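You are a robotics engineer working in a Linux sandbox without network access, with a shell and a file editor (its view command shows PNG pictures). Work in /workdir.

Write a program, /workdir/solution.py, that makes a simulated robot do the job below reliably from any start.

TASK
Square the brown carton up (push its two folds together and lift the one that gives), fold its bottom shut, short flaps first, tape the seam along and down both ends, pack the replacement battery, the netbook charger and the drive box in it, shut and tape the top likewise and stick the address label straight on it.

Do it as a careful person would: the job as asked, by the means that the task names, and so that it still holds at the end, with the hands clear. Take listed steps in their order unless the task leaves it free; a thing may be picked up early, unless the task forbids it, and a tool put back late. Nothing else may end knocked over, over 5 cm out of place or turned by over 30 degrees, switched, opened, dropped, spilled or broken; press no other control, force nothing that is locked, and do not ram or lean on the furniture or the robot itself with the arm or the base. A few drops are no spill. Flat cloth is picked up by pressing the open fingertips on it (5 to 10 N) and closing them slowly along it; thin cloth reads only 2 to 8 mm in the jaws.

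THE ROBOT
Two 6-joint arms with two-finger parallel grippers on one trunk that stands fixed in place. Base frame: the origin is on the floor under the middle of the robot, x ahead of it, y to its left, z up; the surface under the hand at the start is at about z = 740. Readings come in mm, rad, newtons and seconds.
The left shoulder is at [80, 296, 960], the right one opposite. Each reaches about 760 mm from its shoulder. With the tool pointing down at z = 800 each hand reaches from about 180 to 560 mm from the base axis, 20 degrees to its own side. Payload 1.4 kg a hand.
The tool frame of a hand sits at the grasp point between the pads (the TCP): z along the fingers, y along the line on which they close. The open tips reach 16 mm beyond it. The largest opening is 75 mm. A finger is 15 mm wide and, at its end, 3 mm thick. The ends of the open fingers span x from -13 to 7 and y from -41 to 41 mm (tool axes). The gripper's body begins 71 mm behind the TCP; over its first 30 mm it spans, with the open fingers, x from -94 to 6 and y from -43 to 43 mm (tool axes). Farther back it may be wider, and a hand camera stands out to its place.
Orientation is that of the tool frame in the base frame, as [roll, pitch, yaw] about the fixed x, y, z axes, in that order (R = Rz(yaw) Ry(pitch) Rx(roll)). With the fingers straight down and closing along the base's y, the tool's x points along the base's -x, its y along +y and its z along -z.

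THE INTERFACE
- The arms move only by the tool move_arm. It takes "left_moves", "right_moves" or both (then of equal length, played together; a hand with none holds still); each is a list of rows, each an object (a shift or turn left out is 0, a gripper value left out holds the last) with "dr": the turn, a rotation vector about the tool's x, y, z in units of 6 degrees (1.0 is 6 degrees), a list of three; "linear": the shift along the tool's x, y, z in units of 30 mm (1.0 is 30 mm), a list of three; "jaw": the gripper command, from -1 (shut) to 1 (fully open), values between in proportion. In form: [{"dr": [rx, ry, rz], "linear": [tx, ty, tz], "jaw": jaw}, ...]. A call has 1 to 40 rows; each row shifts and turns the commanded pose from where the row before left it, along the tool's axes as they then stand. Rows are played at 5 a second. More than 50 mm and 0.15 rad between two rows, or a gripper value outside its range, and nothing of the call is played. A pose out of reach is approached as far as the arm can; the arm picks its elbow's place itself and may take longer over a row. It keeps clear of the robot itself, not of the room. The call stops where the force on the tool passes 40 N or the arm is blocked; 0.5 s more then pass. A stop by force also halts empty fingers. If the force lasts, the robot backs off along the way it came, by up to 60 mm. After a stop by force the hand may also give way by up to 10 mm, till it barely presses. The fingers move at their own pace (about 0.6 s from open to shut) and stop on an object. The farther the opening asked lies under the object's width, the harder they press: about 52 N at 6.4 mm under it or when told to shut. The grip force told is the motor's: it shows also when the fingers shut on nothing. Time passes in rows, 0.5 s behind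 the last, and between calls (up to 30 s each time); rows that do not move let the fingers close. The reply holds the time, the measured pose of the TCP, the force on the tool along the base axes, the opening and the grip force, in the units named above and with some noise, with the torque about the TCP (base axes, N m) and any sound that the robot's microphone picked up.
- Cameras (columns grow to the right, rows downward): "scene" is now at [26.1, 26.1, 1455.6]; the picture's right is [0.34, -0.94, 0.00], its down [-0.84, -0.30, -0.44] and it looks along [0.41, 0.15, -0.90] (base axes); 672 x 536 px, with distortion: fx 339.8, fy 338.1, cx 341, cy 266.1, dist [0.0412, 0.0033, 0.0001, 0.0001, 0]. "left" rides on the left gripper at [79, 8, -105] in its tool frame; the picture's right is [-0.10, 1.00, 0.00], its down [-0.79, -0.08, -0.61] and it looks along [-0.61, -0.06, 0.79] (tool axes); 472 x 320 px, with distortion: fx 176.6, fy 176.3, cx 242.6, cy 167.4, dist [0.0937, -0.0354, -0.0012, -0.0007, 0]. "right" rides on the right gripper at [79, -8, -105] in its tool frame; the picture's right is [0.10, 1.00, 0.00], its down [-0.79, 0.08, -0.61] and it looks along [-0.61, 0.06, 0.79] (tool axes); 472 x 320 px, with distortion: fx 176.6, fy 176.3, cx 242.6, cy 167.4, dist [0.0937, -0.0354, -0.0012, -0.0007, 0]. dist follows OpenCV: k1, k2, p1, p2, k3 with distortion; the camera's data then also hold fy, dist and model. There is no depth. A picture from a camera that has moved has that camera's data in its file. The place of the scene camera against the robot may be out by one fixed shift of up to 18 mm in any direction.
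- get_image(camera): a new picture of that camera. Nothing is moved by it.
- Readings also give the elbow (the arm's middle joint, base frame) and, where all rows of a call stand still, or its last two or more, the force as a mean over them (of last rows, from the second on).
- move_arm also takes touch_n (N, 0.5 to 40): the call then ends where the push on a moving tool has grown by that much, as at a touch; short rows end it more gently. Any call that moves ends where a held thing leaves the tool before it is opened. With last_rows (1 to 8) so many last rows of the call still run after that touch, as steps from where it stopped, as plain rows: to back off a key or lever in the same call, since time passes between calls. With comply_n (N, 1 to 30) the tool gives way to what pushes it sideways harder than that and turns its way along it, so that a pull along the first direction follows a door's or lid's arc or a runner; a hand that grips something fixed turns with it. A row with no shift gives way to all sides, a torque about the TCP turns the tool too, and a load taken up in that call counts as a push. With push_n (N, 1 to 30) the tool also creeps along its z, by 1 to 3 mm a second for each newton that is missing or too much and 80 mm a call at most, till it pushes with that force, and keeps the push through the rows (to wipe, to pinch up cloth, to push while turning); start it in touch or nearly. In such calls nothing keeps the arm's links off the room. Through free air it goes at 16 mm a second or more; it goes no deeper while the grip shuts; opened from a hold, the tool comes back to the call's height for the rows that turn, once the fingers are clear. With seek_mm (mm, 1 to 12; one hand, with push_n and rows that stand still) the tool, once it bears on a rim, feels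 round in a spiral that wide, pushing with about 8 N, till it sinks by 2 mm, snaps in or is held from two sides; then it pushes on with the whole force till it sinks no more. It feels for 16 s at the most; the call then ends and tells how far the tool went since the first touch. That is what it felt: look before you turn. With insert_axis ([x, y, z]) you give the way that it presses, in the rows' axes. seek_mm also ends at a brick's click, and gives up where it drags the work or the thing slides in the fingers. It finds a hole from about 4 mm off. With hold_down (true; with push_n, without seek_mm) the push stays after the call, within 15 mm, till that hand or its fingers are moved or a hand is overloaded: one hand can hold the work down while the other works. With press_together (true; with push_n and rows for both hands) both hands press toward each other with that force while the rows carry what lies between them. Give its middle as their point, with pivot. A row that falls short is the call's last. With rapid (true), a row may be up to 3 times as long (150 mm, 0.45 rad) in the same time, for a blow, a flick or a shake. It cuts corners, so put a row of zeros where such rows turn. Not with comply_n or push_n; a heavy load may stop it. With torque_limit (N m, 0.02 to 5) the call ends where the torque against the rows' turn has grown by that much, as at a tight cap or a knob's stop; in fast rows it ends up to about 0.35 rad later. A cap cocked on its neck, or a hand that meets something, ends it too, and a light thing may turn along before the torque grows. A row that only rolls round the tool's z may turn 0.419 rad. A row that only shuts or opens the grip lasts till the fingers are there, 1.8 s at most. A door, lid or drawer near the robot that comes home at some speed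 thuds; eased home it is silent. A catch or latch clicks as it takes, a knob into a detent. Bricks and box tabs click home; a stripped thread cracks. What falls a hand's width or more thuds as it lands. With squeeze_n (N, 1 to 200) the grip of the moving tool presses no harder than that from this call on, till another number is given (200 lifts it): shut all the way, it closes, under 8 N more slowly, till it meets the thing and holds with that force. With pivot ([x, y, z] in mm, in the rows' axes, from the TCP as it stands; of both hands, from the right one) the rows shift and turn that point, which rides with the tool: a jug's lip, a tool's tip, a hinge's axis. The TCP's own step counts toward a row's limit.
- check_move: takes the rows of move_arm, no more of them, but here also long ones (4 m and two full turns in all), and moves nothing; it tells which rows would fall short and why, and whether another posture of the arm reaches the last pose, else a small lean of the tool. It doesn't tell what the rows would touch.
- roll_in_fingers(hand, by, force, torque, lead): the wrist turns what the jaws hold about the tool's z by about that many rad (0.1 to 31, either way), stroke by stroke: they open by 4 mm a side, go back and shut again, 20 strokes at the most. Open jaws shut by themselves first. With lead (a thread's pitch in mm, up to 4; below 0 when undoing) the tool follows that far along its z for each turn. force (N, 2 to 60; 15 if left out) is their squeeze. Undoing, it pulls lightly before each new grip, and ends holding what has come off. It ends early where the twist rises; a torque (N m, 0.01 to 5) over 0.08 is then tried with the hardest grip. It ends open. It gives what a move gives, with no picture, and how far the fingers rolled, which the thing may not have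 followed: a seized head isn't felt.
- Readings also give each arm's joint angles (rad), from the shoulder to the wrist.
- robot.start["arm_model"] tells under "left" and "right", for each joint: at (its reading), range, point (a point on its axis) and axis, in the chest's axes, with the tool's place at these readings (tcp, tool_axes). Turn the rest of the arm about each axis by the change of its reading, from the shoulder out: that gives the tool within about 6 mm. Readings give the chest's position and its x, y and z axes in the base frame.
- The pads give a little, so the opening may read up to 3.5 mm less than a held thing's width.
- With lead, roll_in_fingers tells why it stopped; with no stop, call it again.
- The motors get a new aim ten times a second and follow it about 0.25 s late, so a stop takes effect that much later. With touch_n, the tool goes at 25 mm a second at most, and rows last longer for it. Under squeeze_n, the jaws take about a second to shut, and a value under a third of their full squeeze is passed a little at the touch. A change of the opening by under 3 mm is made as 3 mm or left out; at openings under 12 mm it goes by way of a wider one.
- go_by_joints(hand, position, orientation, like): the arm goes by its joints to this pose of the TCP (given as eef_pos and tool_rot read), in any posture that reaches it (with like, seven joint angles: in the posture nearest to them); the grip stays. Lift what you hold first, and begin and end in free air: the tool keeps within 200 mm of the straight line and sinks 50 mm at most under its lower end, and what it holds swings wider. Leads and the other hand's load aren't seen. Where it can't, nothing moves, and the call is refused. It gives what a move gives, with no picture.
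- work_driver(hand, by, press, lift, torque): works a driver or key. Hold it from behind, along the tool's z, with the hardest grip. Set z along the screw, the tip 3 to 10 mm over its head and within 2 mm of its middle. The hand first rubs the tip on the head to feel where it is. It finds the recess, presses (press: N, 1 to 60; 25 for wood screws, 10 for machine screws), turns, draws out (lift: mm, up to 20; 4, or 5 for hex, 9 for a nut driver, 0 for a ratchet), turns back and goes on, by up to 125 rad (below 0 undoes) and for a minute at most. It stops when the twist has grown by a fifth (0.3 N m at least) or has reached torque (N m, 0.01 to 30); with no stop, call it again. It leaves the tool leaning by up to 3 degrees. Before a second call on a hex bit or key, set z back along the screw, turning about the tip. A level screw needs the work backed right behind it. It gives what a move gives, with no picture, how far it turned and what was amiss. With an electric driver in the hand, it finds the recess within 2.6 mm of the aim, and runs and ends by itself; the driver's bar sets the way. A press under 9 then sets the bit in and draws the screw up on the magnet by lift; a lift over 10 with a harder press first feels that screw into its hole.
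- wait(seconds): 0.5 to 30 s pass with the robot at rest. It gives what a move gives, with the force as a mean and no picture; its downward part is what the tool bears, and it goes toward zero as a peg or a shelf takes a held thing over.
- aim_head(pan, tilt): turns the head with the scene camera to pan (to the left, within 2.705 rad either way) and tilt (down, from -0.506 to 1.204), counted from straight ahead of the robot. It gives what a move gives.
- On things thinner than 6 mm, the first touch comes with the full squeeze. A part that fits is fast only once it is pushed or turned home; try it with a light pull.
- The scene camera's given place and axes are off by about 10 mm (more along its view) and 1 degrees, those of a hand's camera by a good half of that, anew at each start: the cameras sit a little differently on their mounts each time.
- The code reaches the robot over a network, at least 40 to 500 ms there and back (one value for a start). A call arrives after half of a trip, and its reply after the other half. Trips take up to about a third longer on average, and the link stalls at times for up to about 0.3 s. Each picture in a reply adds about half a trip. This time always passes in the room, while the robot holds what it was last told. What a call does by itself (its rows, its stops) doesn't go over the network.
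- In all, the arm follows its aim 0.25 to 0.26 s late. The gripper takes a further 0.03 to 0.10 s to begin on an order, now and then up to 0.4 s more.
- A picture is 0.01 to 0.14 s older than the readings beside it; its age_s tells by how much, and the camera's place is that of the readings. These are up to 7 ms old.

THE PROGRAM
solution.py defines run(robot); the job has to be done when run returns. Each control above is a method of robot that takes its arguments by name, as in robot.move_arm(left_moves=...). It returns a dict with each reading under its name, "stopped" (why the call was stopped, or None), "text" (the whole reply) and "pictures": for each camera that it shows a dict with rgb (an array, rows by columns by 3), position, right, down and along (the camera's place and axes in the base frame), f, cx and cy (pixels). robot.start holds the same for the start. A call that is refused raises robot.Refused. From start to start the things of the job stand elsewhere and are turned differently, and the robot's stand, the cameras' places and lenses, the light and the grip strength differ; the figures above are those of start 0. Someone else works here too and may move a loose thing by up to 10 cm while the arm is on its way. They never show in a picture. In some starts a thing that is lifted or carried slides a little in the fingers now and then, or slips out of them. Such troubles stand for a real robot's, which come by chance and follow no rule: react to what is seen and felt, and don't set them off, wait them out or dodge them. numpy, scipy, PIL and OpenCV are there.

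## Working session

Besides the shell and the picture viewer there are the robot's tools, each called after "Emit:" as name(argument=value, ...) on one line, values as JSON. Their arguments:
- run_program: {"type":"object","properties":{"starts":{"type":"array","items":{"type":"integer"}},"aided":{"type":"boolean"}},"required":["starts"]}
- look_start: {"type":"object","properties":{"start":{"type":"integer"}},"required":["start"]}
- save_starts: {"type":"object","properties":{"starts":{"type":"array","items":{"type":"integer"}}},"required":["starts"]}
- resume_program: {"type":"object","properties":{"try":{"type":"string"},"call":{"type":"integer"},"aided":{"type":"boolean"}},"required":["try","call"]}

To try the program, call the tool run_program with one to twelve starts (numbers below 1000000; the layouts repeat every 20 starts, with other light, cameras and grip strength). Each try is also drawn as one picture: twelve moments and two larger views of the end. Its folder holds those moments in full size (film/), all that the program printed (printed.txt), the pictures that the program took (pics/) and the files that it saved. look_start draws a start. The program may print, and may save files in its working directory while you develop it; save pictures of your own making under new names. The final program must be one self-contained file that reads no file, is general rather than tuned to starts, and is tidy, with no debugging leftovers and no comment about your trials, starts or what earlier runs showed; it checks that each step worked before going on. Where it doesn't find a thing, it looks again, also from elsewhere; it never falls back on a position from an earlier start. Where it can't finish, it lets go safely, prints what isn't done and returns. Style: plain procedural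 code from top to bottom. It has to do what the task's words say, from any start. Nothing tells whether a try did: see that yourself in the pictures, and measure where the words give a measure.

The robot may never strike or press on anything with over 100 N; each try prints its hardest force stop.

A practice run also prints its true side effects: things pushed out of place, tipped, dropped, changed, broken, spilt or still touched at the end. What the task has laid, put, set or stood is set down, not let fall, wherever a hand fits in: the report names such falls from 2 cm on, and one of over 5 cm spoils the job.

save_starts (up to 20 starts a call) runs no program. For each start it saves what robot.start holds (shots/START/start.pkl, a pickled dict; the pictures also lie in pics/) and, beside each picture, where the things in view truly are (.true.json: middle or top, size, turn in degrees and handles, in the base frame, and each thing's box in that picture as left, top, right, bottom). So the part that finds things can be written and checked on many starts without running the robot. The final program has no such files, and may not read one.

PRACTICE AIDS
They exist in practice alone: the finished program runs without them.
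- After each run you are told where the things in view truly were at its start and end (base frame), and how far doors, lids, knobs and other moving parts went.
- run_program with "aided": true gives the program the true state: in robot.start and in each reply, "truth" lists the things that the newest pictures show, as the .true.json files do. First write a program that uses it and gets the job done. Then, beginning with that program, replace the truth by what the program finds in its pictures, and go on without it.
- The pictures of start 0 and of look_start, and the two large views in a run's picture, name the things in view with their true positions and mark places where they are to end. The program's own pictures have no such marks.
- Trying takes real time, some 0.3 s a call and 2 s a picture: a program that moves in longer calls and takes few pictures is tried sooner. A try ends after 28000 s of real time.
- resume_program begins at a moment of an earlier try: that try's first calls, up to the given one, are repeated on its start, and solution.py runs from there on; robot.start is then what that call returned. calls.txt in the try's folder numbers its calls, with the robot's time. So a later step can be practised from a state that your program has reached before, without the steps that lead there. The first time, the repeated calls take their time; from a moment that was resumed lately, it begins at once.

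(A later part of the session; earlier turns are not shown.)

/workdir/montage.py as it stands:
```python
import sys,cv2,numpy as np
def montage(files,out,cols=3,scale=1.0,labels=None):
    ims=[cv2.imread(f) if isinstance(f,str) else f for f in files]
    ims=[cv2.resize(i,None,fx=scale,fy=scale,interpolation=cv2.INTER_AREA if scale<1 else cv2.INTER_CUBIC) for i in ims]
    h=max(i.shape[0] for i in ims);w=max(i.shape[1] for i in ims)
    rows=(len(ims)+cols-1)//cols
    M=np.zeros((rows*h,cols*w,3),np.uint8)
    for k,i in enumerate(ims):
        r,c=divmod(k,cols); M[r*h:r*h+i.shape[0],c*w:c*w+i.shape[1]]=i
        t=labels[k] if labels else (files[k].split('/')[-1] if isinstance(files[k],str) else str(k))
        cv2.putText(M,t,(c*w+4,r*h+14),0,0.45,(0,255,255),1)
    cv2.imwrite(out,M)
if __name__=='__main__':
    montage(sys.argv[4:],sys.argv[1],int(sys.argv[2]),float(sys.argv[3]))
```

```bash
cd /workdir && cat src/motion.py src/handle.py src/debug.py
```

```text
# ---------------------------------------------------------------- moving the soft arms

STICTION = np.radians([0.35, 1.15, 0.95, 1.2, 0.95, 0.9])    # how far a joint's aim must lead it
LAG = vec(0, 0, 0, 1.1, 1.1, 1.1)                            # the wrist trails by this many rows
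STIFFNESS = vec(80, 80, 80, 10, 10, 10)                      # N m / rad
FLEX = np.radians([0, 0.03, 0, 0.8, 0.8, 0.8])               # rad / N m, not seen by the readings

TIP = vec(0, 0, 16)                                          # between the fingertips, in the tool's axes

bot = SimpleNamespace(robot=None, reply=None, arms={}, scene_cal=np.zeros(6), table=None)


class Trouble(Exception):
    """A step of the job did not work."""


def call(name, **args):
    reply = getattr(bot.robot, name)(**args)
    take_readings(reply)
    return reply


def take_readings(reply):
    if "left_eef_pos" not in reply:
        return
    bot.reply = reply
    for arm in bot.arms.values():
        p = np.array(reply[arm.side + "_eef_pos"])
        R = Rot.from_euler("xyz", reply[arm.side + "_tool_rot"]).as_matrix()
        told = np.array(reply[arm.side + "_joint angles"])[[0, 1, 3, 4, 5, 6]]
        solved = inverse(arm.side, p, R)[0]
        arm.q = (told + solved) / 2 if np.abs(told - solved).max() < 0.006 else told
        arm.width = reply[arm.side + "_gripper_width"]
        arm.force = np.array(reply[arm.side + "_ft_force"])


def connect(robot):
    bot.robot = robot
    bot.arms = {side: SimpleNamespace(side=side, bias=np.zeros(6), drive=np.zeros(6), cal=np.zeros(15),
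                                      load=None, holds=(), push=np.zeros(3), point=TIP, jaw=75.0) for side in SIDES}
    take_readings(robot.start)
    for arm in bot.arms.values():
        arm.aim = forward(arm.side, arm.q)[:2]
        arm.goal = pose_of(arm)
    return bot.arms["left"], bot.arms["right"]


def joint_torques(arm, q, force, at):
    """Torques that a force at a tool point puts on the joints."""
    p, R, pts, axes = forward(arm.side, q)
    return (np.cross((p + R @ at)[..., None, :] - pts, force) * axes).sum(-1) / 1000


def outer_torques(arm, q, push):
    """Torques on the joints from what the hand carries and from what it pushes on."""
    torques = joint_torques(arm, q, -push, arm.point) if push.any() else np.zeros(6)
    return torques + joint_torques(arm, q, -Z * arm.load[0], arm.load[1]) if arm.load else torques


def flex(arm, q, push=None):
    own_weight = joint_torques(arm, q, -Z * 9.0, vec(-38, 0, -110))
    return FLEX * (own_weight + outer_torques(arm, q, arm.push if push is None else push))


def true_pose(side, q, cal):
    p, R = forward(side, q + cal[:6])[:2]
    return p + cal[6:9], R


def pose_of(arm):
    """Where the hand truly is."""
    return true_pose(arm.side, arm.q + flex(arm, arm.q), arm.cal)


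def joints_for(arm, p, R, push=None):
    """The readings at which the hand truly has this pose, and their distance from the limits."""
    q, margin = inverse(arm.side, p - arm.cal[6:9], R)
    q = q - arm.cal[:6] - flex(arm, q, push)
    return q, np.minimum(np.where(margin > 0, margin + 0.1, margin), np.minimum(q - JOINT_LO, JOINT_HI - q).min(-1))


def extra_aim(arm, q, push):
    """How far the aim must lie off the joints to bear the load and to push with a force."""
    return -outer_torques(arm, q, push) / STIFFNESS


def aims_for(arm, path, push):
    """Aim poses, one for each pose of the path, that make up for friction, lag and load."""
    pushes = [arm.push + (push - arm.push) * min(1, (i + 1) / min(4, len(path))) for i in range(len(path))]
    qs = np.array([joints_for(arm, p, R, force)[0] for (p, R), force in zip(path, pushes)])
    drive, last, aims = arm.drive.copy(), arm.q, []
    speed = np.diff(np.vstack([qs[:1], qs, qs[-1:]]), axis=0)
    for i, q in enumerate(qs):
        moving = np.abs(q - last) > 0.0017
        drive = np.where(moving, np.clip(drive + np.sign(q - last), -1, 1), drive)
        drive = np.where(~moving & (np.abs(drive) < 1) & (drive != arm.drive), np.sign(drive - arm.drive), drive)
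        last = np.where(moving, q, last)
        q = q + arm.bias + drive * STICTION + LAG * (speed[i] + speed[i + 1]) / 2 + extra_aim(arm, q, pushes[i])
        q = np.clip(q, JOINT_LO + 0.012, JOINT_HI - 0.012)
        q[2] = max(q[2], 0.36)
        aims.append((forward(arm.side, q)[:2], drive))
    return aims


def row_count(a, b):
    return int(max(1, np.ceil(np.linalg.norm(b[0] - a[0]) / 48), np.ceil(np.linalg.norm(rotvec(a[1].T @ b[1])) / 0.145)))


def blend(a, b, u):
    return a[0] + (b[0] - a[0]) * u, a[1] @ Rot.from_rotvec(rotvec(a[1].T @ b[1]) * u).as_matrix()


def row_between(a, b, jaw):
    return {"linear": (a[1].T @ (b[0] - a[0]) / 30).tolist(),
            "dr": (np.degrees(rotvec(a[1].T @ b[1])) / 6).tolist(), "jaw": float(np.clip(jaw / 37.5 - 1, -1, 1))}


def take_aim(arm, known):
    """Start afresh from where the hand is. Rows that fell short leave the robot's aim unknown, so it is then set anew."""
    arm.aim = forward(arm.side, arm.q)[:2]
    if not known:
        with suppress(bot.robot.Refused):
            call("go_by_joints", hand=arm.side, position=arm.aim[0].tolist(), orientation=Rot.from_matrix(arm.aim[1]).as_euler("xyz").tolist())
    arm.goal, arm.bias, arm.drive, arm.push = pose_of(arm), np.zeros(6), np.zeros(6), np.zeros(3)


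def follow(*moves, learn=True, rest=1, ramp=None, **options):
    """Move hands along paths of true poses, a pose a row. Each move is (arm, path) or (arm, path, push)."""
    n = max(len(m[1]) for m in moves) + rest
    arms = [m[0] for m in moves]
    before = [arm.q for arm in arms]
    plans = []
    for arm, path, *push in moves:
        push = np.array(push[0], float) if push else arm.push
        plans.append(aims_for(arm, list(path) + [path[-1]] * (n - len(path)), push))
        arm.goal, arm.push = path[-1], push
    steps = [[(arm.aim, arm.drive) for arm in arms]]
    for i in range(n):
        last = steps[-1]
        parts = max(row_count(a[0], plan[i][0]) for a, plan in zip(last, plans))
        for k in range(1, parts + 1):
            steps.append([(blend(a[0], plan[i][0], k / parts), plan[i][1]) for a, plan in zip(last, plans)])
    stopped = None
    for first in range(0, len(steps) - 1, 40):
        part = steps[first:first + 41]
        jaws = [[arm.jaw if ramp is None else np.interp(first + i, [-1, len(steps) - 2 - rest], [ramp, arm.jaw])
                 for i in range(40)] for arm in arms]
        rows = {arm.side + "_moves": [row_between(a[k][0], b[k][0], jaw) for a, b, jaw in zip(part, part[1:], jaws[k])]
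                for k, arm in enumerate(arms)}
        reply = call("move_arm", **rows, **options)
        for k, arm in enumerate(arms):
            arm.aim, arm.drive = part[-1][k]
        stopped = reply["stopped"] or next((reply[key] for key in reply if "out of reach" in key), None)
        if stopped:
            for arm in arms:
                if 'row ' in stopped and not reply['stopped']: i=int(stopped.split('row ')[1].split()[0].strip(',:')); print('    aims',arm.side,*[np.degrees(inverse(arm.side,*st[arms.index(arm)][0])[0]).round() for st in part[max(i-2,0):i+2]])
                take_aim(arm, reply["stopped"])
            return stopped
    if learn:
        for arm, q0 in zip(arms, before):
            lead = inverse(arm.side, *arm.aim)[0] - arm.q - extra_aim(arm, arm.q, arm.push)
            slid = (arm.q - q0) * arm.drive > 0.002
            arm.bias = np.where(slid, lead - arm.drive * STICTION, np.clip(arm.bias, lead - STICTION, lead + STICTION))
            arm.bias = np.where(~slid & ((joints_for(arm, *arm.goal)[0] - arm.q) * arm.drive > 0.002),
                                lead - arm.drive * STICTION, arm.bias)
    return None


def eased(n):
    u = np.arange(1, n + 1) / n
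    return u * u * (3 - 2 * u) * 0.6 + u * 0.4


def line(a, b, step=20.0):
    """Poses from a to b, about step mm (or step / 300 rad) apart."""
    size = max(np.linalg.norm(b[0] - a[0]), 300 * np.linalg.norm(rotvec(a[1].T @ b[1])))
    return [blend(a, b, u) for u in eased(int(np.ceil(size / step)) + 1)]


def swing(arm, a, b, step=0.07):
    """Poses from a to b with the joints turning evenly."""
    qa, qb = (inverse(arm.side, p - arm.cal[6:9], R)[0] for p, R in (a, b))
    size = max(np.abs(qb - qa).max(), np.linalg.norm(b[0] - a[0]) / 350)
    poses = [forward(arm.side, qa + (qb - qa) * u)[:2] for u in eased(int(np.ceil(size / step)) + 1)]
    return [(p + arm.cal[6:9], R) for p, R in poses]


def miss(arm):
    p, R = pose_of(arm)
    return np.linalg.norm(p - arm.goal[0]) + 60 * np.linalg.norm(rotvec(R.T @ arm.goal[1]))


def settle(*arms, within=2.0):
    """Correct hands until they are at their goals. What is learnt from a hand that does not come nearer is dropped: it touches something."""
    before = [(arm.bias, miss(arm)) for arm in arms]
    for _ in range(4):
        off = [arm for arm in arms if miss(arm) > within]
        if not off:
            break
        follow(*[(arm, [arm.goal]) for arm in off], rest=2)
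    for arm, (bias, was) in zip(arms, before):
        if miss(arm) > max(within, was * 0.8):
            arm.bias = bias


def go(arm, p, R=None, step=20.0, push=None, **options):
    path = line(arm.goal, (np.array(p, float), arm.goal[1] if R is None else R), step)
    return follow((arm, path) if push is None else (arm, path, push), **options)


def set_jaw(arm, width, **options):
    arm.jaw = width
    return call("move_arm", **{arm.side + "_moves": [row_between(arm.aim, arm.aim, width)] * 2}, **options)


def felt(arm):
    """The force with which the hand pushes at its working point, from how far its joints lag their aims."""
    lead = inverse(arm.side, *arm.aim)[0] - arm.q - arm.bias - extra_aim(arm, arm.q, np.zeros(3))
    lead = lead - arm.drive * STICTION
    per_newton = np.column_stack([joint_torques(arm, arm.q, e, arm.point) for e in np.eye(3)]) / STIFFNESS[:, None]
    return np.linalg.lstsq(per_newton, lead, rcond=None)[0]

# ---------------------------------------------------------------- finding, sliding and carrying things

def refit(view, thing, widest):
    """Fit a thing to a view, looking for it farther and farther off. Tells the share of its edges that fit."""
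    expected, found = thing.state.copy(), []
    spread = vec(12, 12, 8, 0.01, 4, 4, 8, 8, 3)[:len(expected)]
    for reach, turns in ((0, ()), (35, np.arange(-20, 21, 4)), (125, np.arange(-48, 49, 6)), (300, np.arange(-90, 90, 7.5))):
        if reach <= widest and (not found or max(fit for fit, _ in found) < 0.64):
            thing.state = expected.copy()
            if reach:
                search(view, thing, expected[0] + vec(-reach, reach), expected[1] + vec(-reach, reach), expected[2] + turns)
            fit = adjust([view], [thing], [(thing.state, thing.state.copy(), spread)], (8, 5, 3))[0]
            found.append((fit - min(apart(thing.state, expected), 120) / 1500, thing.state))
    fit, thing.state = max(found, key=lambda one: one[0])
    if fit<0.6 or len(found)>1 or not callable(thing.model) and fit<0.7: print('   fit',thing.name,view.camera,*['%.2f'%f for f,_ in found],thing.state)
    if fit < 0.42:
        thing.state = expected
    return fit


def locate(name, camera="scene"):
    """Find a thing anew, also where it has been moved. Tells how far it lay from where it was thought to be."""
    thing = things[name]
    expected = thing.state.copy()
    if camera == "scene" or refit(look(camera), thing, 125) < 0.42:
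        park(*[arm for arm in bot.arms.values() if not len(arm.holds)])
        if refit(look("scene"), thing, 300) < 0.42:
            raise Trouble("the %s is not to be seen" % name)
        if camera != "scene":
            return np.inf
    return apart(thing.state, expected)


def still_there(name):
    """Whether a thing is where it was, as far as it shows past the arms. If not, it is found anew."""
    thing = things[name]
    expected = thing.state.copy()
    refit(look("scene"), thing, 125)
    if apart(thing.state, expected) < 12:
        thing.state = expected
        return True
    locate(name)
    return False


def apart(a, b):
    """The distance between two states, with a degree counted as 1.5 mm."""
    return size((a[..., :3] - b[..., :3]) * vec(1, 1, 1.5))


def tip_pose(point, R, at=TIP):
    return point - apply(R, at), R


def backed(pose, by):
    """A pose drawn back along the fingers."""
    return pose[0] - pose[1][..., 2] * by, pose[1]


def raised(pose, by):
    return pose[0] + Z * by, pose[1]


def reach(arm, pose):
    travel(arm, pose)
    settle(arm)


def press(arm, path, push):
    """Follow a path in touch with something."""
    return follow((arm, path, push), learn=False)


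def let_off(arm, by):
    """Stop pushing and leave from where the hand has got to."""
    here = pose_of(arm)
    press(arm, [here] * 2 + line(here, (here[0] + by, here[1]), 12), np.zeros(3))


def tools(tilts, turns=30, rolls=30):
    """Tool orientations at these angles from straight down, leaning to all sides and rolled all ways."""
    return np.array([turn(Z, az) @ turn(-Y, tilt) @ turn(Z, roll) @ tool_axes(-Z, X) for tilt in tilts
                     for az in (range(0, 360, turns) if tilt else (0,)) for roll in range(0, 360, rolls)])


def tilt_of(R):
    return np.degrees(np.arccos(np.clip(-R[..., 2, 2], -1, 1)))


def slide(name, goal, spots, jaw, force=5):
    """Slide a thing to a goal state by pressing the fingertips on one of some spots of its top."""
    thing = things[name]
    flat = thing.model is MODELS[name]
    R = tools((0, 15, 30, 42))
    R = R[np.abs(R[:, 2, 1]) * jaw < 1]
    options = [tip_pose(spot + Z * 7.5 * np.abs(R[:, 2, :1]), R) for spot in spots]
    p, R = (np.concatenate(one) for one in zip(*options))
    for _ in range(3):
        ends = placed(np.array([thing.state[:3], goal[:3]])[:, None], (p, R))
        ease = {side: np.min([ease_of(arm, raised(ends, z), (name, "table"), NOBODY, jaw) for z in (0, 50)], axis=(0, 1)).clip(None, 20) - tilt_of(R) / 8
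                for side, arm in bot.arms.items()}
        arm = bot.arms[max(SIDES, key=lambda side: ease[side].max())]
        k = ease[arm.side].argmax()
        if ease[arm.side][k] < -4:
            raise Trouble("the %s is out of reach" % name)
        park(other(arm))
        arm.jaw = jaw
        reach(arm, raised(placed(thing.state, (p[k], R[k])), 50))
        if locate(name, arm.side) > 25 if flat else not still_there(name):
            continue
        start, end = placed(thing.state, (p[k], R[k])), placed(goal, (p[k], R[k]))
        go(arm, *raised(start, 8), step=10)
        press(arm, line(arm.goal, start, 4) + [start] * 2, -Z * force)
        press(arm, line(start, end, 7), (unit(end[0] - start[0] + 1e-6) / 2 - Z) * force)
        for _ in range(2):
            p_off, R_off = end[0] - pose_of(arm)[0], end[1] @ pose_of(arm)[1].T
            press(arm, line(arm.goal, (arm.goal[0] + p_off * vec(1, 1, 0), turn(Z, np.degrees(rotvec(R_off)[2])) @ arm.goal[1]), 4), arm.push)
        press(arm, [pose_of(arm)] * 2, -Z * force * 0.8)
        let_off(arm, Z * 50)
        thing.state[:3] = goal[:3]; cshow('slid',DBG.aid)
        locate(name, arm.side if flat else "scene")
        if apart(thing.state, goal) < 14:
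            break


def item_grips(name, tilts=range(-45, 46, 15), shifts=(0,)):
    """Poses of a hand that holds an item across its width, in the item's frame."""
    flip, tilt, shift = grid_of((1, -1), tilts, shifts).T
    R = turn(Y, tilt) @ tool_axes(-Z, X * flip[:, None])
    height = 4 + 7.5 * np.abs(R[:, 2, 0]) + max(0, 2 * MODELS[name][0][2][2] - 22)
    return tip_pose(np.c_[shift, 0 * shift, height] + R[:, :, 2] * vec(8, 0, 0), R)


def open_for(name):
    return min(75, 2 * MODELS[name][0][2][1] + 20)


def held_balls(model, grip, spacing=28):
    balls = balls_of(model, spacing)
    return np.c_[(balls[:, :3] - grip[0]) @ grip[1], np.full(len(balls), 2.0)]


def grip_seen(arm, name, grip, cameras):
    """The hand's pose in the frame of what it holds, as some cameras show it: the thing may have slid between the pads."""
    views, (p, R) = [look(camera) for camera in cameras], pose_of(arm)

    def slid(by):
        return shifted(grip, np.r_[grip[1] @ by[:3], grip[1] @ np.radians(by[3:])])

    def model(by):
        at, axes = slid(by)[0], R @ slid(by)[1].T
        return [(p + axes @ (middle - at) - Z * TABLE, axes @ own, *rest) for middle, own, *rest in MODELS[name]]

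    thing = SimpleNamespace(model=model, state=np.zeros(9))
    free = [(thing.state, 0, vec(1e-3, 1e-3, 1e-3, 6, 0.7, 5, 0.7, 4, 0.7))] + [(view.nudge, 0, 2 * NUDGE_SPREAD) for view in views]
    fits = adjust(views, [thing], free, (9, 6, 4, 3))
    print('   in hand',name,cameras,np.round(fits,2),thing.state[3:]); DBG.held=thing
    return slid(thing.state[3:]) if max(fits) > 0.4 else grip


def take(arm, name, grip, jaw, width, squeeze, load):
    """Grip a thing. Tells whether it is in the hand; it is not if it had been moved or the jaws missed it."""
    thing = things[name]
    arm.jaw = jaw
    reach(arm, backed(placed(thing.state, grip), 55))
    if locate(name, arm.side) > 20:
        return False
    pose = placed(thing.state, grip)
    go(arm, *backed(pose, 30), step=10)
    stopped = go(arm, *pose, step=7)
    settle(arm)
    set_jaw(arm, 0, squeeze_n=squeeze)
    print('take',name,arm.side,arm.width)
    if stopped or abs(arm.width - width) > 5:
        set_jaw(arm, jaw)
        go(arm, *backed(pose, 55), step=10, learn=False)
        return False
    arm.holds, arm.load = held_balls(MODELS[name], grip), (load[0], (load[1] - grip[0]) @ grip[1])
    del things[name]
    return True


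def set_down(arm, pose, jaw):
    """Lower what the hand holds from a little above a pose till it rests, and open the jaws."""
    go(arm, *raised(pose, 2), step=6, learn=False)
    arm.load = None
    press(arm, [raised(pose, 1), pose, pose], np.zeros(3))
    set_jaw(arm, jaw)
    arm.holds = ()


WEIGHTS = {"battery": 3.0, "charger": 1.8, "drive box": 1.3}


def take_item(arm, name, grip):
    half = MODELS[name][0][2]
    return take(arm, name, grip, open_for(name), 2 * half[1] - 1, 14 if name == "drive box" else 35, (WEIGHTS[name], Z * half[2]))


def grip_ease(arm, name, states, grips):
    """The ease of each grip on an item in each state."""
    poses = placed(states[:, None], grips)
    return np.minimum(*[ease_of(arm, pose, ("table",), NOBODY, open_for(name), (name,)) for pose in (poses, backed(poses, 55))])


def fetch_nearer(name):
    """Slide an item that no grip reaches to where one does."""
    now, balls = things[name].state, balls_of(MODELS[name])
    states = now + grid_of(range(-135, 76, 15), range(-75, 76, 15), (0,))
    ease = np.min([np.max([grip_ease(arm, name, states, item_grips(name)).max(1) for arm in bot.arms.values()], axis=0),
                   on_table(placed_balls(states, balls)).min(1) + 20] + [
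                   gaps(placed_balls(on_way, balls), skip=(name, "table")).min(1) + 5 for on_way in (states, (states + now) / 2)], axis=0)
    slide(name, states[np.argmax(np.minimum(ease, 20) - apart(states, now) / 20)], [Z * 2 * MODELS[name][0][2][2]], 0)


def move_item(name, zones, handy=None):
    """Put an item down outside the first of some zones, and outside the others too if there is room.

    With handy, an arm and some grips, it is put where this arm can take it by one of these."""
    grips, balls = item_grips(name), balls_of(MODELS[name], 50)
    for _ in range(5):
        now = things[name].state
        states = grid_of(range(int(bot.table[0]) + 20, 560, 25), range(-400, int(bot.table[1]) - 30, 25), now[2] + np.arange(-90, 91, 22.5))
        spread = placed_balls(states, balls)
        states = states[(gaps(spread, skip=(name, "table")).min(1) > 22) & (on_table(spread).min(1) > -12)]
        if handy:
            states = states[grip_ease(handy[0], name, states, handy[1]).max(1) > 10]
        inside = np.array([item_gap(name, states, zone) < 22 for zone in zones])
        cost = apart(states, now) / 60 + 200 * inside[0] + 7 * inside[1:].any(0) + 3 * inside[1:].sum(0)
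        order = np.argsort(cost)[:900]
        options = []
        for arm in bot.arms.values():
            here = np.minimum(grip_ease(arm, name, now[None], grips)[0], 12)
            if here.max() > 2:
                usable = np.flatnonzero(here > 2)
                some = grips[0][usable], grips[1][usable]
                ease = np.minimum(grip_ease(arm, name, states[order], some), here[usable])
                score = ease - 100 * (ease < 2) - cost[order, None] - tilt_of(some[1]) / 12
                i, k = np.unravel_index(score.argmax(), score.shape)
                options.append((score[i, k], arm, (some[0][k], some[1][k]), states[order[i]]))
        if not options:
            fetch_nearer(name)
            continue
        score, arm, grip, goal = max(options, key=lambda option: option[0])
        print('move',name,round(score),arm.side,now.round(),goal.round(),tilt_of(grip[1]).round())
        if score < -90:
            raise Trouble("no room for the " + name)
        park(other(arm))
        if take_item(arm, name, grip):
            go(arm, *raised(arm.goal, 45), step=10)
            reach(arm, raised(placed(goal, grip), 40))
            set_down(arm, placed(goal, grip), open_for(name))
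            new_thing(name, *goal)
            go(arm, *backed(placed(goal, grip), 55), step=10)
            locate(name, arm.side)
            return
    raise Trouble("the %s could not be moved" % name)


def item_gap(name, states, zone):
    """How far an item lies from the low balls of a zone, for each of its states."""
    low = zone[zone[:, 2] - zone[:, 3] < TABLE + 45]
    cells = np.unique((low[:, :2] / 14).round(), axis=0) * 14
    origin, axes = frame_of(states)
    x, y = np.moveaxis(np.abs((cells - origin[:, None, :2]) @ axes[:, :2, :2]) - MODELS[name][0][2][:2], -1, 0)
    return corner_gap(x, y).min(1)


def clear(*zones):
    """Move the items out of the first zone; the other zones will be needed later."""
    for name in ITEMS:
        if name in things and item_gap(name, things[name].state[None], zones[0])[0] < 10:
            move_item(name, zones)

import pickle,os,copy,time
np.set_printoptions(precision=1,suppress=True,linewidth=170)
DBG=SimpleNamespace(T={},n=0,aid=False)
NAMES={'battery':'replacement battery','charger':'netbook charger','drive box':'drive box','feeder':'label feeder','gun':'red tape gun','leaflet':'carton leaflet','carton':'brown carton'}
_call=call
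def call(name,**args):
    r=_call(name,**args); DBG.n+=1
    for t in r.get('truth') or []: DBG.T[t['name']]=t
    for k in r:
        if k not in bot.robot.start and 'allow a turn' not in k and 'mean' not in k and 'hardest' not in k and k not in('taken','stops so far') and 'stopped in' not in k: print(f'  [{DBG.n}] {k}: {str(r[k])[:160]}')
    if r.get('stopped'): print(f'  [{DBG.n}] STOP',r['stopped'][:200])
    return r
def world(): return dict(arms={h:dict(vars(a)) for h,a in bot.arms.items()},T=DBG.T,n=DBG.n,bot={k:v for k,v in vars(bot).items() if k not in('robot','reply','arms')},
    things={n:{**vars(t),'model':t.model.__name__ if callable(t.model) else None if t.model is MODELS.get(n) else t.model} for n,t in things.items()})
def set_world(d):
    for h,a in bot.arms.items(): vars(a).update(d['arms'][h])
    vars(bot).update(d['bot']); DBG.T=d['T']; DBG.n=d['n']; things.clear()
    for n,t in d['things'].items(): things[n]=SimpleNamespace(**{**t,'model':globals()[t['model']] if isinstance(t['model'],str) else t['model'] or MODELS.get(n)})
def keep(r,cam,tag):
    p=r['pictures'][cam]; cv2.imwrite(tag+'.png',p['rgb'][:,:,::-1]); pickle.dump(dict(p=p,truth=r.get('truth'),**world()),open(tag+'.pkl','wb'))
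def snap(cam,tag): keep(call('get_image',camera=cam),cam,tag)
_view_from=view_from
def view_from(reply,camera):
    if bot.robot and 'stopped' in reply: keep(reply,camera,'v%03d_%s'%(DBG.n,camera))
    return _view_from(reply,camera)
def checkpoint(name,**extra):
    pickle.dump(dict(extra=extra,**world()),open(f'ck_{name}.pkl','wb')); print(f'== checkpoint {name} call {DBG.n}')
def restore(robot,path):
    L,R=connect(robot); d=pickle.load(open('/workdir/runs/'+path+'.pkl','rb')); set_world(d); take_readings(robot.start)
    return L,R,d['extra']
def angles(): return ' '.join('%s:%d'%(''.join(w[0] for w in n.split()[2:]),t['now']) for n,t in sorted(DBG.T.items()) if 'now' in t and abs(t['now'])>2.5 and not n.endswith(('back wall','right wall')) and not ('bottom' in n and t['now']>88))
def cpose():
    T=DBG.T; f=np.array(T['brown carton']['centre']); b=T['brown carton back wall']; n=-unit(b['axis']); v=f-np.array(b['centre']); v=unit(v-n*(v@n))
    return (f+np.array(b['centre']))/2, np.column_stack([np.cross(v,n),v,n])
def cshow(tag='',fresh=False):
    if fresh: call('get_image',camera='scene')
    if 'brown carton' not in DBG.T: return print(f'#{DBG.n} {tag}')
    c,C=cpose(); t=DBG.T['brown carton']; print(f'#{DBG.n} {tag} c',c.round(),t['yaw'],'n',(C[:,2]*100).round().astype(int),angles())
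def tshow(name,tag=''):
    t=DBG.T.get(NAMES[name],{}); print(f'#{DBG.n} {tag} {name} true',t.get('centre'),t.get('yaw'),t.get('tilt'),'mine',things[name].state if name in things else None)
def brief(arm,tag=''):
    p,R=pose_of(arm)
    print(f'   {tag} {arm.side[0]} p',p,'err',p-arm.goal[0],np.degrees(rotvec(R@arm.goal[1].T)),'felt',felt(arm),'F',arm.force.round(),'w',arm.width)
def errs():
    print('  ',*['%s%s'%(n[:3],vec(*(t.state[:2]-DBG.T[NAMES[n]]['centre'][:2]),(t.state[2]-DBG.T[NAMES[n]]['yaw']+90)%180-90).round()) for n,t in things.items() if NAMES.get(n) in DBG.T])
def flapshow(arm):
    call('get_image',camera=arm.side); p,R=pose_of(arm); T=DBG.T
    k='brown carton back bottom flap' if things['carton'].state[3]>120 else min(('brown carton back top flap','brown carton front top flap'),key=lambda n:size(T[n]['centre']-p))
    print('   jaw',arm.jaw,arm.width,'flap in tool',((T[k]['centre']-p)@R).round(),'err',(p-arm.goal[0]).round(),angles())
def heldshow():
    m=DBG.held.model(DBG.held.state[3:]); A=m[0][1]; o=m[0][0]+Z*TABLE-A@vec(35.4,9,29.4); t=DBG.T.get('red tape gun',{}); print('      centre',o+A@vec(0,0,29),'true',t.get('centre'),'z',A[:,2]*100,'roller',o+A@ROLLER,{k:v for k,v in t.items() if k not in('name','box','centre','size')})
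def nearest(arm,name='carton'):
    b=body(arm,arm.q,arm.width,()); g=np.array([box_gap(b,p) for p in parts_of(things[name])]); print('     near',*['b%d/p%d:%d'%(k%g.shape[1],k//g.shape[1],g.flat[k]) for k in np.argsort(g,None)[:4]])
def lshow(): print('     label',{k:v for k,v in DBG.T['address label'].items() if k not in('name','box')})
def watch(arm,target,tag,far=230,way=None):
    R=tools((0,20,40,60,75),30,30); mp,ma=MOUNT[arm.side]; ray=R@(ma@unit(vec(0,-.3,1))); p=target-ray*far-R@mp
    e=np.minimum(ease_of(arm,(p,R)),25)+(0 if way is None else 20*ray@unit(way)); k=e.argmax(); travel(arm,(p[k],R[k])); call('wait',seconds=.5); snap(arm.side,tag)
```

```bash
cd /workdir && ls runs/075_start33 && head -c 2500 runs/075_start33/printed.txt; cd runs/075_start33; python ../../montage.py ../../tmp/m.png 4 1 end1.png end-1.png s0.png s2.png s3.png s4.png s6_16.png s6_50.png s7_15.png s7_0.png top.png
```

```text
calls.txt
ck_s.pkl
ck_u.pkl
end-1.pkl
end-1.png
end1.pkl
end1.png
film
film.png
pics
printed.txt
s0.pkl
s0.png
s1.pkl
s1.png
s2.pkl
s2.png
s3.pkl
s3.png
s4.pkl
s4.png
s5.pkl
s5.png
s6_16.pkl
s6_16.png
s6_30.pkl
s6_30.png
s6_50.pkl
s6_50.png
s6_8.pkl
s6_8.png
s7_0.pkl
s7_0.png
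s7_15.pkl
s7_15.png
solution.py
top.pkl
top.png
v987_left.pkl
v987_left.png
v998_scene.pkl
v998_scene.png
label 5 left -1 35 [  0. -22.  90.] 35.0 [-0.6 -0.3 -0.7] [ 0.5 -0.9  0. ]
#987  feeder true [531.0, -182.0, 777.0] -98.0 0 mine [ 545.8 -181.2  -97.5]
    l p [ 466.7 -170.8  828.2] err [ 0.3 -0.1  2. ] [ 0.5 -0.  -0.1] felt [ 0.2 -0.2 -0.1] F [-9. 14.  2.] w 8.2
   fit carton scene 0.69 [428.2  12.6 170.4]
     label {'centre': [436.0, 33.0, 897.0], 'size': [76.0, 114.0, 0.0], 'yaw': -103.0, 'tilt': 46, 'foot_top_z': [857.0, 938.0]}
     label {'centre': [423.0, 40.0, 864.0], 'size': [76.0, 114.0, 0.0], 'yaw': -103.0, 'tilt': 30, 'foot_top_z': [835.0, 893.0]}
    l p [376.6  48.  853.4] err [ 0.  -1.1  3.2] [-0.7 -0.5  0.3] felt [ 1.5 -0.  -1.3] F [0. 0. 5.] w 0.2
     label {'centre': [421.0, 40.0, 846.0], 'size': [76.0, 114.0, 0.0], 'yaw': -103.0, 'tilt': 2, 'foot_top_z': [835.0, 858.0]}
    r p [447.5  25.5 855.3] err [-0.4 -0.4  1.4] [-0.2 -0.1  0.1] felt [ 0.   0.4 -8.4] F [-0.  0.  8.] w 29.6
     label {'centre': [420.0, 42.0, 845.0], 'size': [76.0, 114.0, 0.0], 'yaw': -103.0, 'tilt': 0, 'foot_top_z': [835.0, 856.0]}
== checkpoint s call 1015
    l p [378.4  51.2 852.8] err [ 1.8  2.1 -0.3] [ 0.2 -0.6  0.9] felt [-1.5 -0.5  0.2] F [-1.  2. -4.] w 8.4
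    l p [369.3  51.3 853.4] err [ 0.6  0.6 -1.8] [ 0.2 -0.1  0.6] felt [-0.9 -0.4  0.4] F [ 4. -4. -3.] w 8.6
     label {'centre': [419.0, 43.0, 842.0], 'size': [76.0, 114.0, 0.0], 'yaw': -103.0, 'tilt': 0, 'foot_top_z': [834.0, 849.0]}
    l p [361.1  54.1 853.6] err [ 0.3  1.9 -2.6] [0.3 0.2 0.5] felt [-1.1 -0.4  0.8] F [ 4. -4. -3.] w 8.6
     label {'centre': [418.0, 43.0, 839.0], 'size': [76.0, 114.0, 0.0], 'yaw': -103.0, 'tilt': 0, 'foot_top_z': [834.0, 844.0]}
    l p [345.8  57.6 856.4] err [-1.3  2.7 -3.7] [0.5 0.4 0.6] felt [ 0.  -0.6  0.5] F [ 3. -3. -4.] w 8.6
     label {'centre': [417.0, 43.0, 836.0], 'size': [76.0, 114.0, 0.0], 'yaw': -103.0, 'tilt': 0, 'foot_top_z': [834.0, 837.0]}
    l p [325.7  61.5 876.1] err [-1.8  2.8 -4.1] [0.7 0.4 0.4] felt [ 0.3 -0.6  0.3] F [ 3. -3. -3.] w 8.6
     label {'centre': [417.0, 43.0, 836.0], 'size': [76.0, 114.0, 0.0], 'yaw': -103.0, 'tilt': 0, 'foot_top_z': [834.0, 837.0]}
    r p [411.6  34.7 858.4] err [31.5 -4.3  4.5] [-0.6 -6.9 -2. ] felt [-3.9  1.7 -5.9] F [6. 1. 5.] w 29.4
     label {'centre': [406.0, 47.0, 836.0], 'size': [76.0, 114.0, 0.0], 'yaw': -102.0, 'tilt': 0, 'foot_top_z': [834.0, 837.0]}
    r p [465.   24.8 856.2] err [-21.2   6.4   2.3] [0.3 4.5 0.9] felt [ 2.8 -0.6 -6.7] F [-14.  -3.   6.] w 29.4
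     label {'centre': [431.0,
```

View /workdir/tmp/m.png

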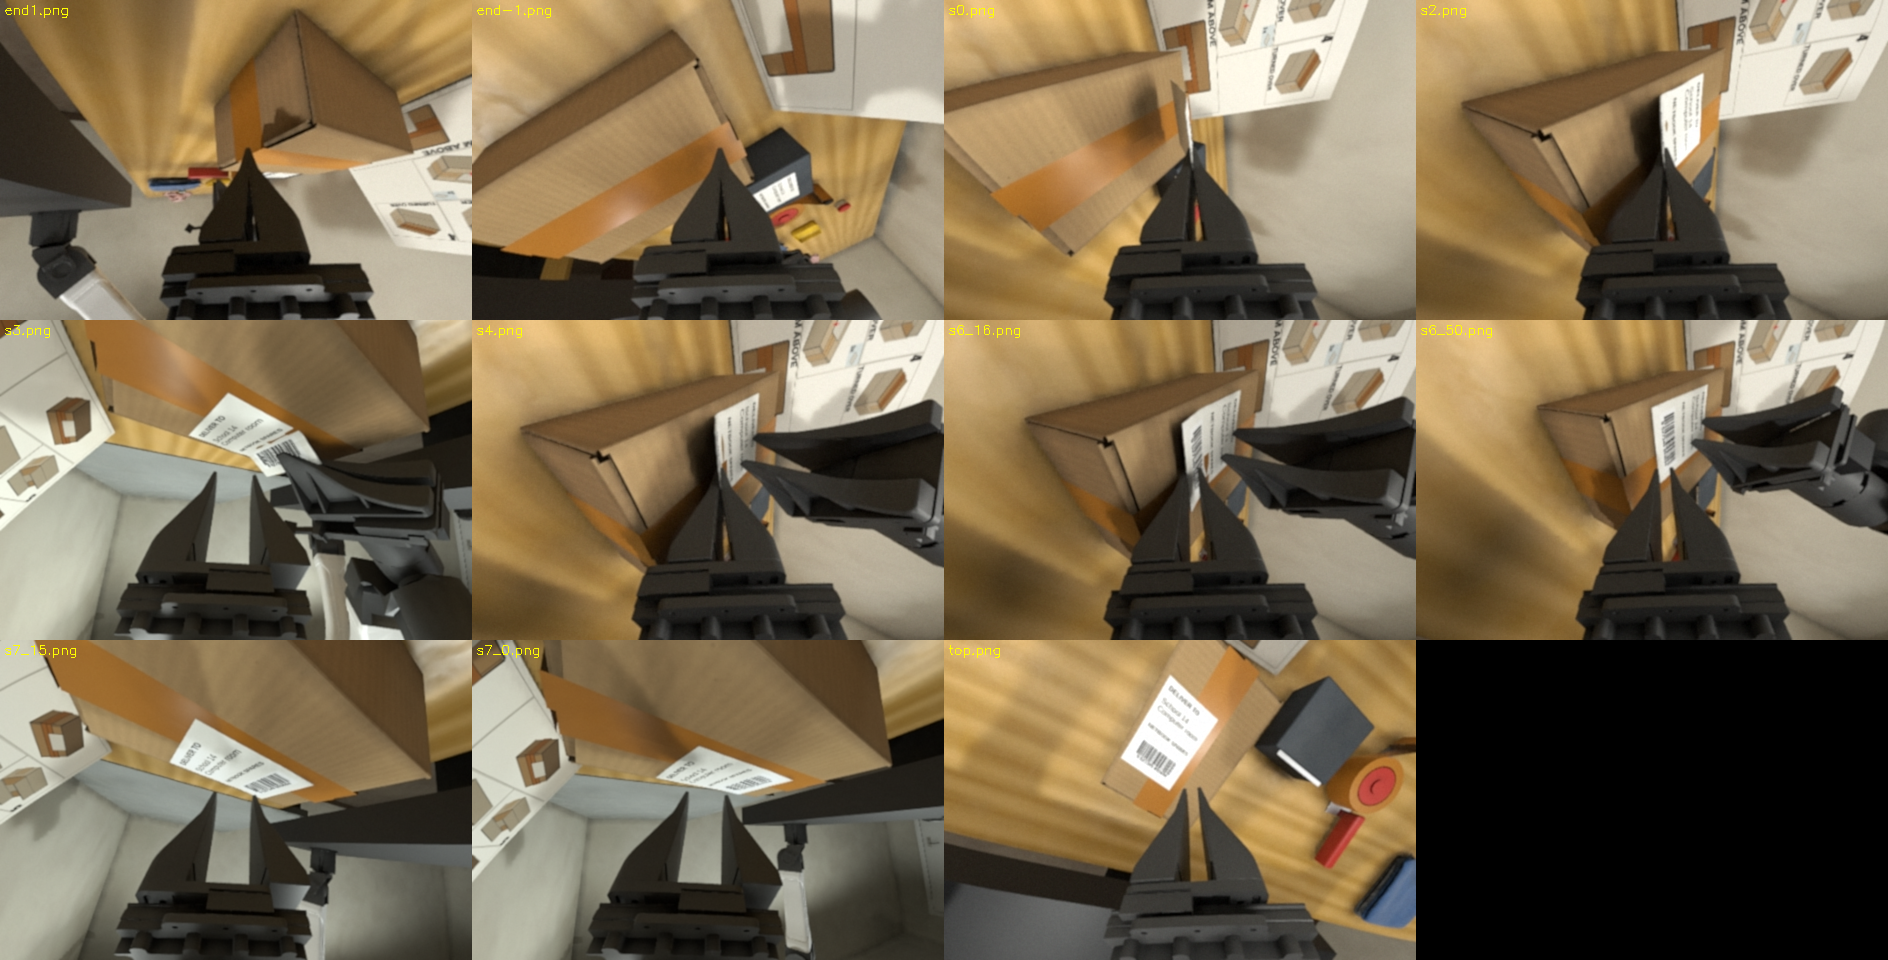

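```bash
cd /workdir && grep -n -A8 "^label" runs/074_start33/printed.txt | cut -c1-220; grep -n -B1 -A12 '"feeder"' src/things.py | head -60; sed -n 985,1000p runs/075_start33/calls.txt | cut -c1-200
```

```text
21-    "drive box": [part((0, 0, 11), (50, 28, 11), BLUE)],
22:    "feeder": [part((0, 0, 37), (60, 59, 36.2), DARK, 3), part((0, -25.2, 75), (38.4, 57.5, 0.2), WHITE)],
23-    "gun": [part((35.4, 9, 29.4), (53.4, 53.4, 24.4), ROLL, 53.4), part((35.2, 9.1, 54.4), (37.3, 37.3, 0.5), RED, 37.3),
24-            part((-89.2, -18, 29.9), (64.6, 10.1, 14.3), RED, 5), part((141, -50.3, 28), (11.7, 11.7, 27.5), DARK, 11.7),
25-            part((110, -33, 28), (28, 22, 27), UNSEEN, 15), part((-15, -5, 3), (30, 30, 3), UNSEEN, 10)],
26-    "leaflet": [part((0, -28, 133), (210, 149, 1), PAPER, 0.5, turn(X, 63))],
27-    "carton": [part((140.8, 0, 6.3), (109.8, 116.2, 5.8), CARD), part((-39.6, 0, 3.7), (70.7, 114.6, 3.5), CARD),
28-               part((30, 79.5, 12), (2.9, 33, 0.1), DARK), part((30, -80, 12), (2.9, 33, 0.1), DARK)],
29-}
30-
31-
32-def flap_axes(inward, angle):
33-    """The way a flap points when it is folded in by an angle, and the way it moves on."""
34-    c, s = np.cos(np.radians(angle)), np.sin(np.radians(angle))
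985 2177.6 s move_arm
986 2178.9 s wait
987 2179.2 s get_image
988 2181.0 s move_arm
989 2182.4 s move_arm
990 2183.9 s move_arm
991 2186.5 s move_arm
992 2188.3 s move_arm
993 2195.5 s move_arm
994 2200.6 s move_arm
995 2202.0 s move_arm
996 2203.4 s move_arm
997 2204.8 s wait
998 2205.0 s get_image
999 2206.6 s move_arm
1000 2208.9 s move_arm
```

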